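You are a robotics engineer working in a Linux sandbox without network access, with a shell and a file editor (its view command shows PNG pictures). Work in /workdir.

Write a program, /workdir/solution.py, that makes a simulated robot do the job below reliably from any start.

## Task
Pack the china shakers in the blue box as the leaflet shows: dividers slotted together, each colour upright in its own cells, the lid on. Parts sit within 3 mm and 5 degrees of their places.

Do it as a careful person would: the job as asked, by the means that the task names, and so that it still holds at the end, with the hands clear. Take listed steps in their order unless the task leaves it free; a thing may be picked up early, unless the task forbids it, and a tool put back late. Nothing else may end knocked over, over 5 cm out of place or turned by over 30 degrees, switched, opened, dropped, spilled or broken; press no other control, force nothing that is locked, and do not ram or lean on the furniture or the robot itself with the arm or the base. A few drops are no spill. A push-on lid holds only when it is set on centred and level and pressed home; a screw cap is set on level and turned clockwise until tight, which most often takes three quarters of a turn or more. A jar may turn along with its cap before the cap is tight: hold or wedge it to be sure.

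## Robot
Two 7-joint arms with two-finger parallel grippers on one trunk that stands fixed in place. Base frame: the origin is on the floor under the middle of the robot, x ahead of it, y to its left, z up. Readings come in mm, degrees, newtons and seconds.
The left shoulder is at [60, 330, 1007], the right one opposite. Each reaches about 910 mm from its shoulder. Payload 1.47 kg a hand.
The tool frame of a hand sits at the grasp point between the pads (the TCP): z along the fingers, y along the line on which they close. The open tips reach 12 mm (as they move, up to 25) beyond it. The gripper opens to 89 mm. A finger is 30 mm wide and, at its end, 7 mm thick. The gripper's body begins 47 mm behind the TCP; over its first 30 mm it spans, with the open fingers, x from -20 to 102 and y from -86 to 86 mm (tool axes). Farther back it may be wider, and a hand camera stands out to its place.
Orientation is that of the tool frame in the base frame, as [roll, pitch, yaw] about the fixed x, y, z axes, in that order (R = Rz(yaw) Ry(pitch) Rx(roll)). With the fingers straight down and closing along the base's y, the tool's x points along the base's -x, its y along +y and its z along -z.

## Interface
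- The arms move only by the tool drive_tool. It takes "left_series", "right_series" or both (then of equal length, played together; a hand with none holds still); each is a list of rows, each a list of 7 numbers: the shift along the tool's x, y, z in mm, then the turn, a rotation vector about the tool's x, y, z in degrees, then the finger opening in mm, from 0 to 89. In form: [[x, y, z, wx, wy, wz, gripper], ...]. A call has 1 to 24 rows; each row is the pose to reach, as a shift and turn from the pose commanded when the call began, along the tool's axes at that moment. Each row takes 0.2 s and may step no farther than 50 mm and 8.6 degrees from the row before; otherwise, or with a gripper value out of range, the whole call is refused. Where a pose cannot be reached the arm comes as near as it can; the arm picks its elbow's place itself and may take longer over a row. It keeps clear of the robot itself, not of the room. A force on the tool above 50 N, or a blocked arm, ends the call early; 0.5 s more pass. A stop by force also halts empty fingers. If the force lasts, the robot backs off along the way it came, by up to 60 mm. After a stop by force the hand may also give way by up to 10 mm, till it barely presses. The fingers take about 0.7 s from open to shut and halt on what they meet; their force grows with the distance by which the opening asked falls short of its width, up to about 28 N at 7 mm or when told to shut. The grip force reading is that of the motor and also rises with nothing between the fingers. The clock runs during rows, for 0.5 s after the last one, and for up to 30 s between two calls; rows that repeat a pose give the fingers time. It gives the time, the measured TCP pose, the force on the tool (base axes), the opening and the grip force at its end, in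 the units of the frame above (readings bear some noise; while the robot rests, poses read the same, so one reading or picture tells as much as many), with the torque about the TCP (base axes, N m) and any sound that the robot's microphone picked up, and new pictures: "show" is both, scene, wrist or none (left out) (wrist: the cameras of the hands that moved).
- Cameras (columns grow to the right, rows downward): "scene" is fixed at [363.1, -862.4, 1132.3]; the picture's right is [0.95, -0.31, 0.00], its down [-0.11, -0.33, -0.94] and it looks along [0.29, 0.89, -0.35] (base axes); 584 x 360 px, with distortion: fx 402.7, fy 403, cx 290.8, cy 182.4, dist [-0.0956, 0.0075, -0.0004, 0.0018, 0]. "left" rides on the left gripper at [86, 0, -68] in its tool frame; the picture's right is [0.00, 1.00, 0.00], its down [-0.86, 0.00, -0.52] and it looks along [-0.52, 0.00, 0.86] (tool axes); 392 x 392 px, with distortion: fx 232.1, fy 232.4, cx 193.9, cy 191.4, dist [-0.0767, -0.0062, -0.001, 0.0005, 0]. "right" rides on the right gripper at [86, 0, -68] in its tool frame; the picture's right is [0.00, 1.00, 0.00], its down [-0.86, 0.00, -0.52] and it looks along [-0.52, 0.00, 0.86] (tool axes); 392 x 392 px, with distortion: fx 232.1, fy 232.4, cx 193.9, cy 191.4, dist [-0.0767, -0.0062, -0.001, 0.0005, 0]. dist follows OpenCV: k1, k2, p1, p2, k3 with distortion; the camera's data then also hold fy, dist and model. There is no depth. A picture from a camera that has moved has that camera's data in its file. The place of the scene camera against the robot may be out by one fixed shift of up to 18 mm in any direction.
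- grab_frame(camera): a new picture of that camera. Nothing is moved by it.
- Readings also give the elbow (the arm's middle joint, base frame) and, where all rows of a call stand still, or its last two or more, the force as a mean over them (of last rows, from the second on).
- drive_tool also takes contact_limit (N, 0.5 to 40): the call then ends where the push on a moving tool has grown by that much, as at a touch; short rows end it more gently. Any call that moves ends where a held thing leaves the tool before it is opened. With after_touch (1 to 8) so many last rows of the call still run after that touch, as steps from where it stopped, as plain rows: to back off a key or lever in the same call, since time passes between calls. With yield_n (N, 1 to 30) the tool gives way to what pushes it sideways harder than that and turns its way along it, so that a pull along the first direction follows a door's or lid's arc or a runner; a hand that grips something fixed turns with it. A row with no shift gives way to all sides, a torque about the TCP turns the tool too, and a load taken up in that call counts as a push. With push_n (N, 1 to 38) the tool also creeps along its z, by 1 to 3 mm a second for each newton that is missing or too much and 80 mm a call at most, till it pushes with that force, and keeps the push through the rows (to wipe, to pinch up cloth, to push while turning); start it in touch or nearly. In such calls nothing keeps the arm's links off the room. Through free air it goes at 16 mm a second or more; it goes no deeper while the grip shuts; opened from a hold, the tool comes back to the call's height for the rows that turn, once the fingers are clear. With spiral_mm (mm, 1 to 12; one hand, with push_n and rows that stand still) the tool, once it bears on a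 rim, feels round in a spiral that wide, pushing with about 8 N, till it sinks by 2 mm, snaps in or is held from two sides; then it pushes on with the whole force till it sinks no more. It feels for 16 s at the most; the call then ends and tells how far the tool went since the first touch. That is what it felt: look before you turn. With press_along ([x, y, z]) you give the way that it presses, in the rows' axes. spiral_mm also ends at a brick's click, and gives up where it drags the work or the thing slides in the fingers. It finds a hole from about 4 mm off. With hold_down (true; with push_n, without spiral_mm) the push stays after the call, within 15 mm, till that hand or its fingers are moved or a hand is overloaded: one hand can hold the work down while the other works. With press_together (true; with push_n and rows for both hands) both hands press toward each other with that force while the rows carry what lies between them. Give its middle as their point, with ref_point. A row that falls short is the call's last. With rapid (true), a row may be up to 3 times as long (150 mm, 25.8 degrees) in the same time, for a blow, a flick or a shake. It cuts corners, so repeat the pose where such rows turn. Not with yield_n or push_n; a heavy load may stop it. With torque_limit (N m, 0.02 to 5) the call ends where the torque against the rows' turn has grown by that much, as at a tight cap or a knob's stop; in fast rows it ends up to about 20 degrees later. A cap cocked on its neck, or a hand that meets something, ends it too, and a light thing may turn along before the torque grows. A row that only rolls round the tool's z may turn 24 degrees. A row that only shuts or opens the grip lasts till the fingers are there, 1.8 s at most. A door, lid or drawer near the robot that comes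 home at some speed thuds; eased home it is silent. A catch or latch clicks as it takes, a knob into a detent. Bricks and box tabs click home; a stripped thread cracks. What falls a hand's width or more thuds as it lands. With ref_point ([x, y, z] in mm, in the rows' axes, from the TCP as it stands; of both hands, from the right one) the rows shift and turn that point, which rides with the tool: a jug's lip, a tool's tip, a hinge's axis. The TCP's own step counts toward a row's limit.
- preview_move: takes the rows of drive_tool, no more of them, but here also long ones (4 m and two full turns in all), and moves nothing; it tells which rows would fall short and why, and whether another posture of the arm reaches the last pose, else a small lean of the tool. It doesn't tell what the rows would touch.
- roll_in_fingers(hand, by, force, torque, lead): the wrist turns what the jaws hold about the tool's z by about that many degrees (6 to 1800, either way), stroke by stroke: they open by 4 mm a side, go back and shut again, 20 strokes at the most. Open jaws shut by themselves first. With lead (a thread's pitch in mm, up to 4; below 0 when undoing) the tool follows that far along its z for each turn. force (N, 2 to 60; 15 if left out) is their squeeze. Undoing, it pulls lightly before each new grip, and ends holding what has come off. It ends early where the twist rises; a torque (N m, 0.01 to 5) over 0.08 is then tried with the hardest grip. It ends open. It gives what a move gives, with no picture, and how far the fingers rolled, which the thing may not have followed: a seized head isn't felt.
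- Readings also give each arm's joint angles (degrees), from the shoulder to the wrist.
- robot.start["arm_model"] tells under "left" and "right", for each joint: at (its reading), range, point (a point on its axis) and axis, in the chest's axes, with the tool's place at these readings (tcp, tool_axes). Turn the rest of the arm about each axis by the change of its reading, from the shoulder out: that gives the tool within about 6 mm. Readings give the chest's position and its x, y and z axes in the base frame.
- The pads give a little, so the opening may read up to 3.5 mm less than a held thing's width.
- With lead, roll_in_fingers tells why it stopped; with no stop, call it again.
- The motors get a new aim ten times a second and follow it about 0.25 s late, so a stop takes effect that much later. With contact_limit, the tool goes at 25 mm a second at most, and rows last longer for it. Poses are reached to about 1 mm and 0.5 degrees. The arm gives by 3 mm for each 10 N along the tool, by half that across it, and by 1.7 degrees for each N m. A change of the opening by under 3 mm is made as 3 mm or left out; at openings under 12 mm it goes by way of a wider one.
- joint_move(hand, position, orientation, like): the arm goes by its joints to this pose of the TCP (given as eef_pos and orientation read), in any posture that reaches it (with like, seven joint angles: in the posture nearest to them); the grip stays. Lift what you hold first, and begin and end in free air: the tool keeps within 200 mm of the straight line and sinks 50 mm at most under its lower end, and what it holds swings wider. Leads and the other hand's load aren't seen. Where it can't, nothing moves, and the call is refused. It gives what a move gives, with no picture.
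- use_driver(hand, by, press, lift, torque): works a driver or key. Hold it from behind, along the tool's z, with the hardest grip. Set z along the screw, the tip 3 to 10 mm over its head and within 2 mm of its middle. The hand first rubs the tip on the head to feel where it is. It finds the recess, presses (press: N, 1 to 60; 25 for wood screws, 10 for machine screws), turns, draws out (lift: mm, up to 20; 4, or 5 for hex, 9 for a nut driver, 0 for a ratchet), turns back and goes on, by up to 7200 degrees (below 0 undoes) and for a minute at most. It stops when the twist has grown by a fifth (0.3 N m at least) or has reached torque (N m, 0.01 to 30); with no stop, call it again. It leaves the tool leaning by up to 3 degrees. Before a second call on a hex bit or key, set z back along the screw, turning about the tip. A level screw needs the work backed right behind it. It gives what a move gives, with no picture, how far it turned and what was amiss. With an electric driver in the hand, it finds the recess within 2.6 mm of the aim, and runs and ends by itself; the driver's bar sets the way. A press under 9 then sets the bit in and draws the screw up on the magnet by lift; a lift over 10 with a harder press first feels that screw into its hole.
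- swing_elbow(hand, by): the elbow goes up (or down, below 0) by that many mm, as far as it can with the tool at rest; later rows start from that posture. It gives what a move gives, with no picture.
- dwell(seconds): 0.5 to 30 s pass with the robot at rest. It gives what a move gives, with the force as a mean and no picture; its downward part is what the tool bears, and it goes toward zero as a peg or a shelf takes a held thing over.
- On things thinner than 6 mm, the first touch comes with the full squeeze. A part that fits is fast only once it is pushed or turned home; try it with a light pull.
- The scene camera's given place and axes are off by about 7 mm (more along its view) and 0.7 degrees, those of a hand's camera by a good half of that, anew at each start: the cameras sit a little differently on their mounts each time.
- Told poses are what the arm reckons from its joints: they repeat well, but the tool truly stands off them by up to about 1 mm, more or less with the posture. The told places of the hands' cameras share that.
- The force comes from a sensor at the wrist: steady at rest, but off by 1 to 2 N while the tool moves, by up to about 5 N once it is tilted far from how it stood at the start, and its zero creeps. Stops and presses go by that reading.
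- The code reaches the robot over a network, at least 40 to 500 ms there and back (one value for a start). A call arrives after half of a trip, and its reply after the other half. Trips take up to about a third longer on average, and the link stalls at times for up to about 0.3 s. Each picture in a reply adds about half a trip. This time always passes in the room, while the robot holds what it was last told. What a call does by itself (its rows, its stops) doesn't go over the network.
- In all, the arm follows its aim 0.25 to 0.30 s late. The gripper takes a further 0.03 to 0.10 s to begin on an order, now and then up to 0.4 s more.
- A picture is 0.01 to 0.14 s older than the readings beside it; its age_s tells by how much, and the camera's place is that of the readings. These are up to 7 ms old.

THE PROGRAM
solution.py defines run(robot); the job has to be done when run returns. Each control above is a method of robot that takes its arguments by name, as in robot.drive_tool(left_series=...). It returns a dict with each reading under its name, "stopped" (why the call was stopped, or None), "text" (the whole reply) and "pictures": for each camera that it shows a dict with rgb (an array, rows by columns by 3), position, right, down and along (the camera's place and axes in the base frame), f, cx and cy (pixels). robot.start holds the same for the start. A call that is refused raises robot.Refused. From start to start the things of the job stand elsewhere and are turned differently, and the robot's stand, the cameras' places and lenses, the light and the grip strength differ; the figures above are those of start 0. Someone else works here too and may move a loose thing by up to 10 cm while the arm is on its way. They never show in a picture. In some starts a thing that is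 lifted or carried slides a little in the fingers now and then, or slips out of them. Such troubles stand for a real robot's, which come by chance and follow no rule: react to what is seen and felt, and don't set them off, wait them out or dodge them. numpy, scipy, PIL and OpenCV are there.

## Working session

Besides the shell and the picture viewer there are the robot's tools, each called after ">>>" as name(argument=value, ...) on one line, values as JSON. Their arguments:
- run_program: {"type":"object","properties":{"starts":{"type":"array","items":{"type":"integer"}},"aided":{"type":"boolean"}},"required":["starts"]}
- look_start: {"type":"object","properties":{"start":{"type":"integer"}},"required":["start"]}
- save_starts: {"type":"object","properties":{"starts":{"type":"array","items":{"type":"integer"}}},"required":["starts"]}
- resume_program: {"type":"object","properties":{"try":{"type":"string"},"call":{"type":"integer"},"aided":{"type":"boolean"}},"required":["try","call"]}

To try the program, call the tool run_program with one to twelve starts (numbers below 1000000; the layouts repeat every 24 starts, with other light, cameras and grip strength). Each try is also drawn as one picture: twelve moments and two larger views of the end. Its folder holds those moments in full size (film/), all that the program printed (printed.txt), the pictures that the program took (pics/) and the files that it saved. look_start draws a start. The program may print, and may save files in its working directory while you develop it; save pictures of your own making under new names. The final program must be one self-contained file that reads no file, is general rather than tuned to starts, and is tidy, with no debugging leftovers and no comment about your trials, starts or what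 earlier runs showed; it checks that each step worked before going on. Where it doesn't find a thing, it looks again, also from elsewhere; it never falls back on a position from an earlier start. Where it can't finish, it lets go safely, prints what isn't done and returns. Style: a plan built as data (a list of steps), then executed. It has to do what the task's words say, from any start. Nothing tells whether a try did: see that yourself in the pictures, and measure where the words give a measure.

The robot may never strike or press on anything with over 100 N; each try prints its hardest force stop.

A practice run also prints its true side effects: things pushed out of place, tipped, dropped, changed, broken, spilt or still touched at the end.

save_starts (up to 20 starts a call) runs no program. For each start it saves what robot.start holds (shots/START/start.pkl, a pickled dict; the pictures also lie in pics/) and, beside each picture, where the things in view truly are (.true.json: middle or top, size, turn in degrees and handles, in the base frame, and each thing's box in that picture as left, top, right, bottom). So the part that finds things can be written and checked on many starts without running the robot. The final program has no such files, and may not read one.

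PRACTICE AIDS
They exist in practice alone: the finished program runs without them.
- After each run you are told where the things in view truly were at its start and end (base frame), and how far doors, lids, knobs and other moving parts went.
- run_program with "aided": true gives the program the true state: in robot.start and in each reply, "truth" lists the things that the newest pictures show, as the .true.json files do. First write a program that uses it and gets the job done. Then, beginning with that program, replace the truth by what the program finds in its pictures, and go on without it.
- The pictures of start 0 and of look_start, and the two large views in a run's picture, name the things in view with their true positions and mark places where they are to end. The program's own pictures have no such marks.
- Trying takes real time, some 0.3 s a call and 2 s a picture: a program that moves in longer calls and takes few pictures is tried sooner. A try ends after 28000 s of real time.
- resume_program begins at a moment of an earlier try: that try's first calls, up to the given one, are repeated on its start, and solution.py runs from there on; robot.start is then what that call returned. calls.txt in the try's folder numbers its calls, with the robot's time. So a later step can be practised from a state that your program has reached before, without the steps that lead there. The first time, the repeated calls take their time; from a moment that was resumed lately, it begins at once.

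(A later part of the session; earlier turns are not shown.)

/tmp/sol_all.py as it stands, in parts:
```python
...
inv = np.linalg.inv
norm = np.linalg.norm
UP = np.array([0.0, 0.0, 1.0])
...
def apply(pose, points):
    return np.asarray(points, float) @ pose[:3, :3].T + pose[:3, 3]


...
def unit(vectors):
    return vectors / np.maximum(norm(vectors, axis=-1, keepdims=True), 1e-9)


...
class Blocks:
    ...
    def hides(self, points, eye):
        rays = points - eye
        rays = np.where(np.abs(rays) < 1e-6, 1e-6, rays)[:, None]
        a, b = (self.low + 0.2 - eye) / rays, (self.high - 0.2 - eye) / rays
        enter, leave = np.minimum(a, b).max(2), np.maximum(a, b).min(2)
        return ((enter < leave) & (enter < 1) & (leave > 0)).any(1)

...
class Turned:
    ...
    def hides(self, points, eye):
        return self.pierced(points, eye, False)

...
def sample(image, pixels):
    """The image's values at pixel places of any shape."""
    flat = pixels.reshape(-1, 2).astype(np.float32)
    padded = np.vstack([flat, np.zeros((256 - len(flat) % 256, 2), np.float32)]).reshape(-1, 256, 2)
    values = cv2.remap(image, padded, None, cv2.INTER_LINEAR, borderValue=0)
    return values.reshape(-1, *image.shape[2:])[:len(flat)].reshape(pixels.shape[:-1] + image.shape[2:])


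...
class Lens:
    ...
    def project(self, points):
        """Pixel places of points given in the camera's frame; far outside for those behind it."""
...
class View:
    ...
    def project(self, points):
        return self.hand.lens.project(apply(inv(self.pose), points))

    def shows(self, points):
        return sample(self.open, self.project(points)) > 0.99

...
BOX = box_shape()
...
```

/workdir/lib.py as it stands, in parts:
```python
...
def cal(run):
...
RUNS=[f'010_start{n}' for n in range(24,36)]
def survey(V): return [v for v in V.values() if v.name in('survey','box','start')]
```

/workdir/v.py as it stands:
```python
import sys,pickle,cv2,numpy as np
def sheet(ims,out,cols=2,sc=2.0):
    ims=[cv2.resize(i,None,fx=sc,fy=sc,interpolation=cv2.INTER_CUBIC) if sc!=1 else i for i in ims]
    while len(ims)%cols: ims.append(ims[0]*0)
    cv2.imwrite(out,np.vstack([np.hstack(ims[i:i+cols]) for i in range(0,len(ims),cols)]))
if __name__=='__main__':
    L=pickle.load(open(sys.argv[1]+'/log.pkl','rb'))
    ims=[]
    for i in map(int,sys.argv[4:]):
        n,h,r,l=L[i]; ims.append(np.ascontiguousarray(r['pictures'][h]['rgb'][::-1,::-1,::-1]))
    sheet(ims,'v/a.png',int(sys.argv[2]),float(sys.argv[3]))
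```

```bash
cd /workdir; cat > t.py <<'E'
from lib import *
faces={}
for s in (-1,1):
    faces[f'out y{s}']=lambda u,w,s=s:(np.dstack([u*-s,np.where(w<26,81,77)*s+0*u,w]),np.array([0,s,0.]))
    faces[f'in y{s}']=lambda u,w,s=s:(np.dstack([u*s,73.6*s+0*u,w]),np.array([0,-s,0.]))
    faces[f'out x{s}']=lambda u,w,s=s:(np.dstack([np.where(w<26,105,101)*s+0*u,u*s,w]),np.array([s,0,0.]))
    faces[f'in x{s}']=lambda u,w,s=s:(np.dstack([97.6*s+0*u,-u*s,w]),np.array([-s,0,0.]))
u,w=np.meshgrid(np.arange(-110,110,.4),np.arange(50,-4,-.4))
acc={k:[0,1e-6] for k in faces}; fl=[0,1e-6]
fu,fw=np.meshgrid(np.arange(-110,110,.4),np.arange(54,-54,-.4)*1.5); FP=np.dstack([fu,fw,fu*0+4])
for r in RUNS:
    H,V,L,T,box=cal(r)
    for v in survey(V):
        e=apply(inv(box.pose),v.eye)
        if norm(e)>450: continue
        for k,f in list(faces.items())+[('floor',None)]:
            P,n=f(u,w) if f else (FP,UP); Q=apply(box.pose,P)
            wt=v.shows(Q)*(unit(e-P)@n-.25).clip(0)**2
            if wt.max()<=0: continue
            wt=wt*~BOX.hides((P+n*.6)[::4,::4].reshape(-1,3),e).reshape(P[::4,::4].shape[:2]).repeat(4,0).repeat(4,1)[:P.shape[0],:P.shape[1]]
            a=acc[k] if f else fl; a[0]=a[0]+sample(v.rgb,v.project(Q))*wt[...,None]; a[1]=a[1]+wt[...,None]
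def im(a,k):
    x=np.ascontiguousarray((255*(a[0]/a[1]/255)**.7)[...,::-1]).astype(np.uint8); cv2.putText(x,k,(2,12),0,.45,(0,0,255)); return x
ims=[im(acc[k],k) for k in sorted(acc)]
sheet(ims,'v/a.png',2,1); a=cv2.imread('v/a.png'); f=im(fl,'floor'); cv2.imwrite('v/a.png',np.vstack([a,np.hstack([f,f[::-1,::-1]])]))
E
time python t.py
```

```text
real	0m22.197s
user	0m21.763s
sys	0m0.664s
```

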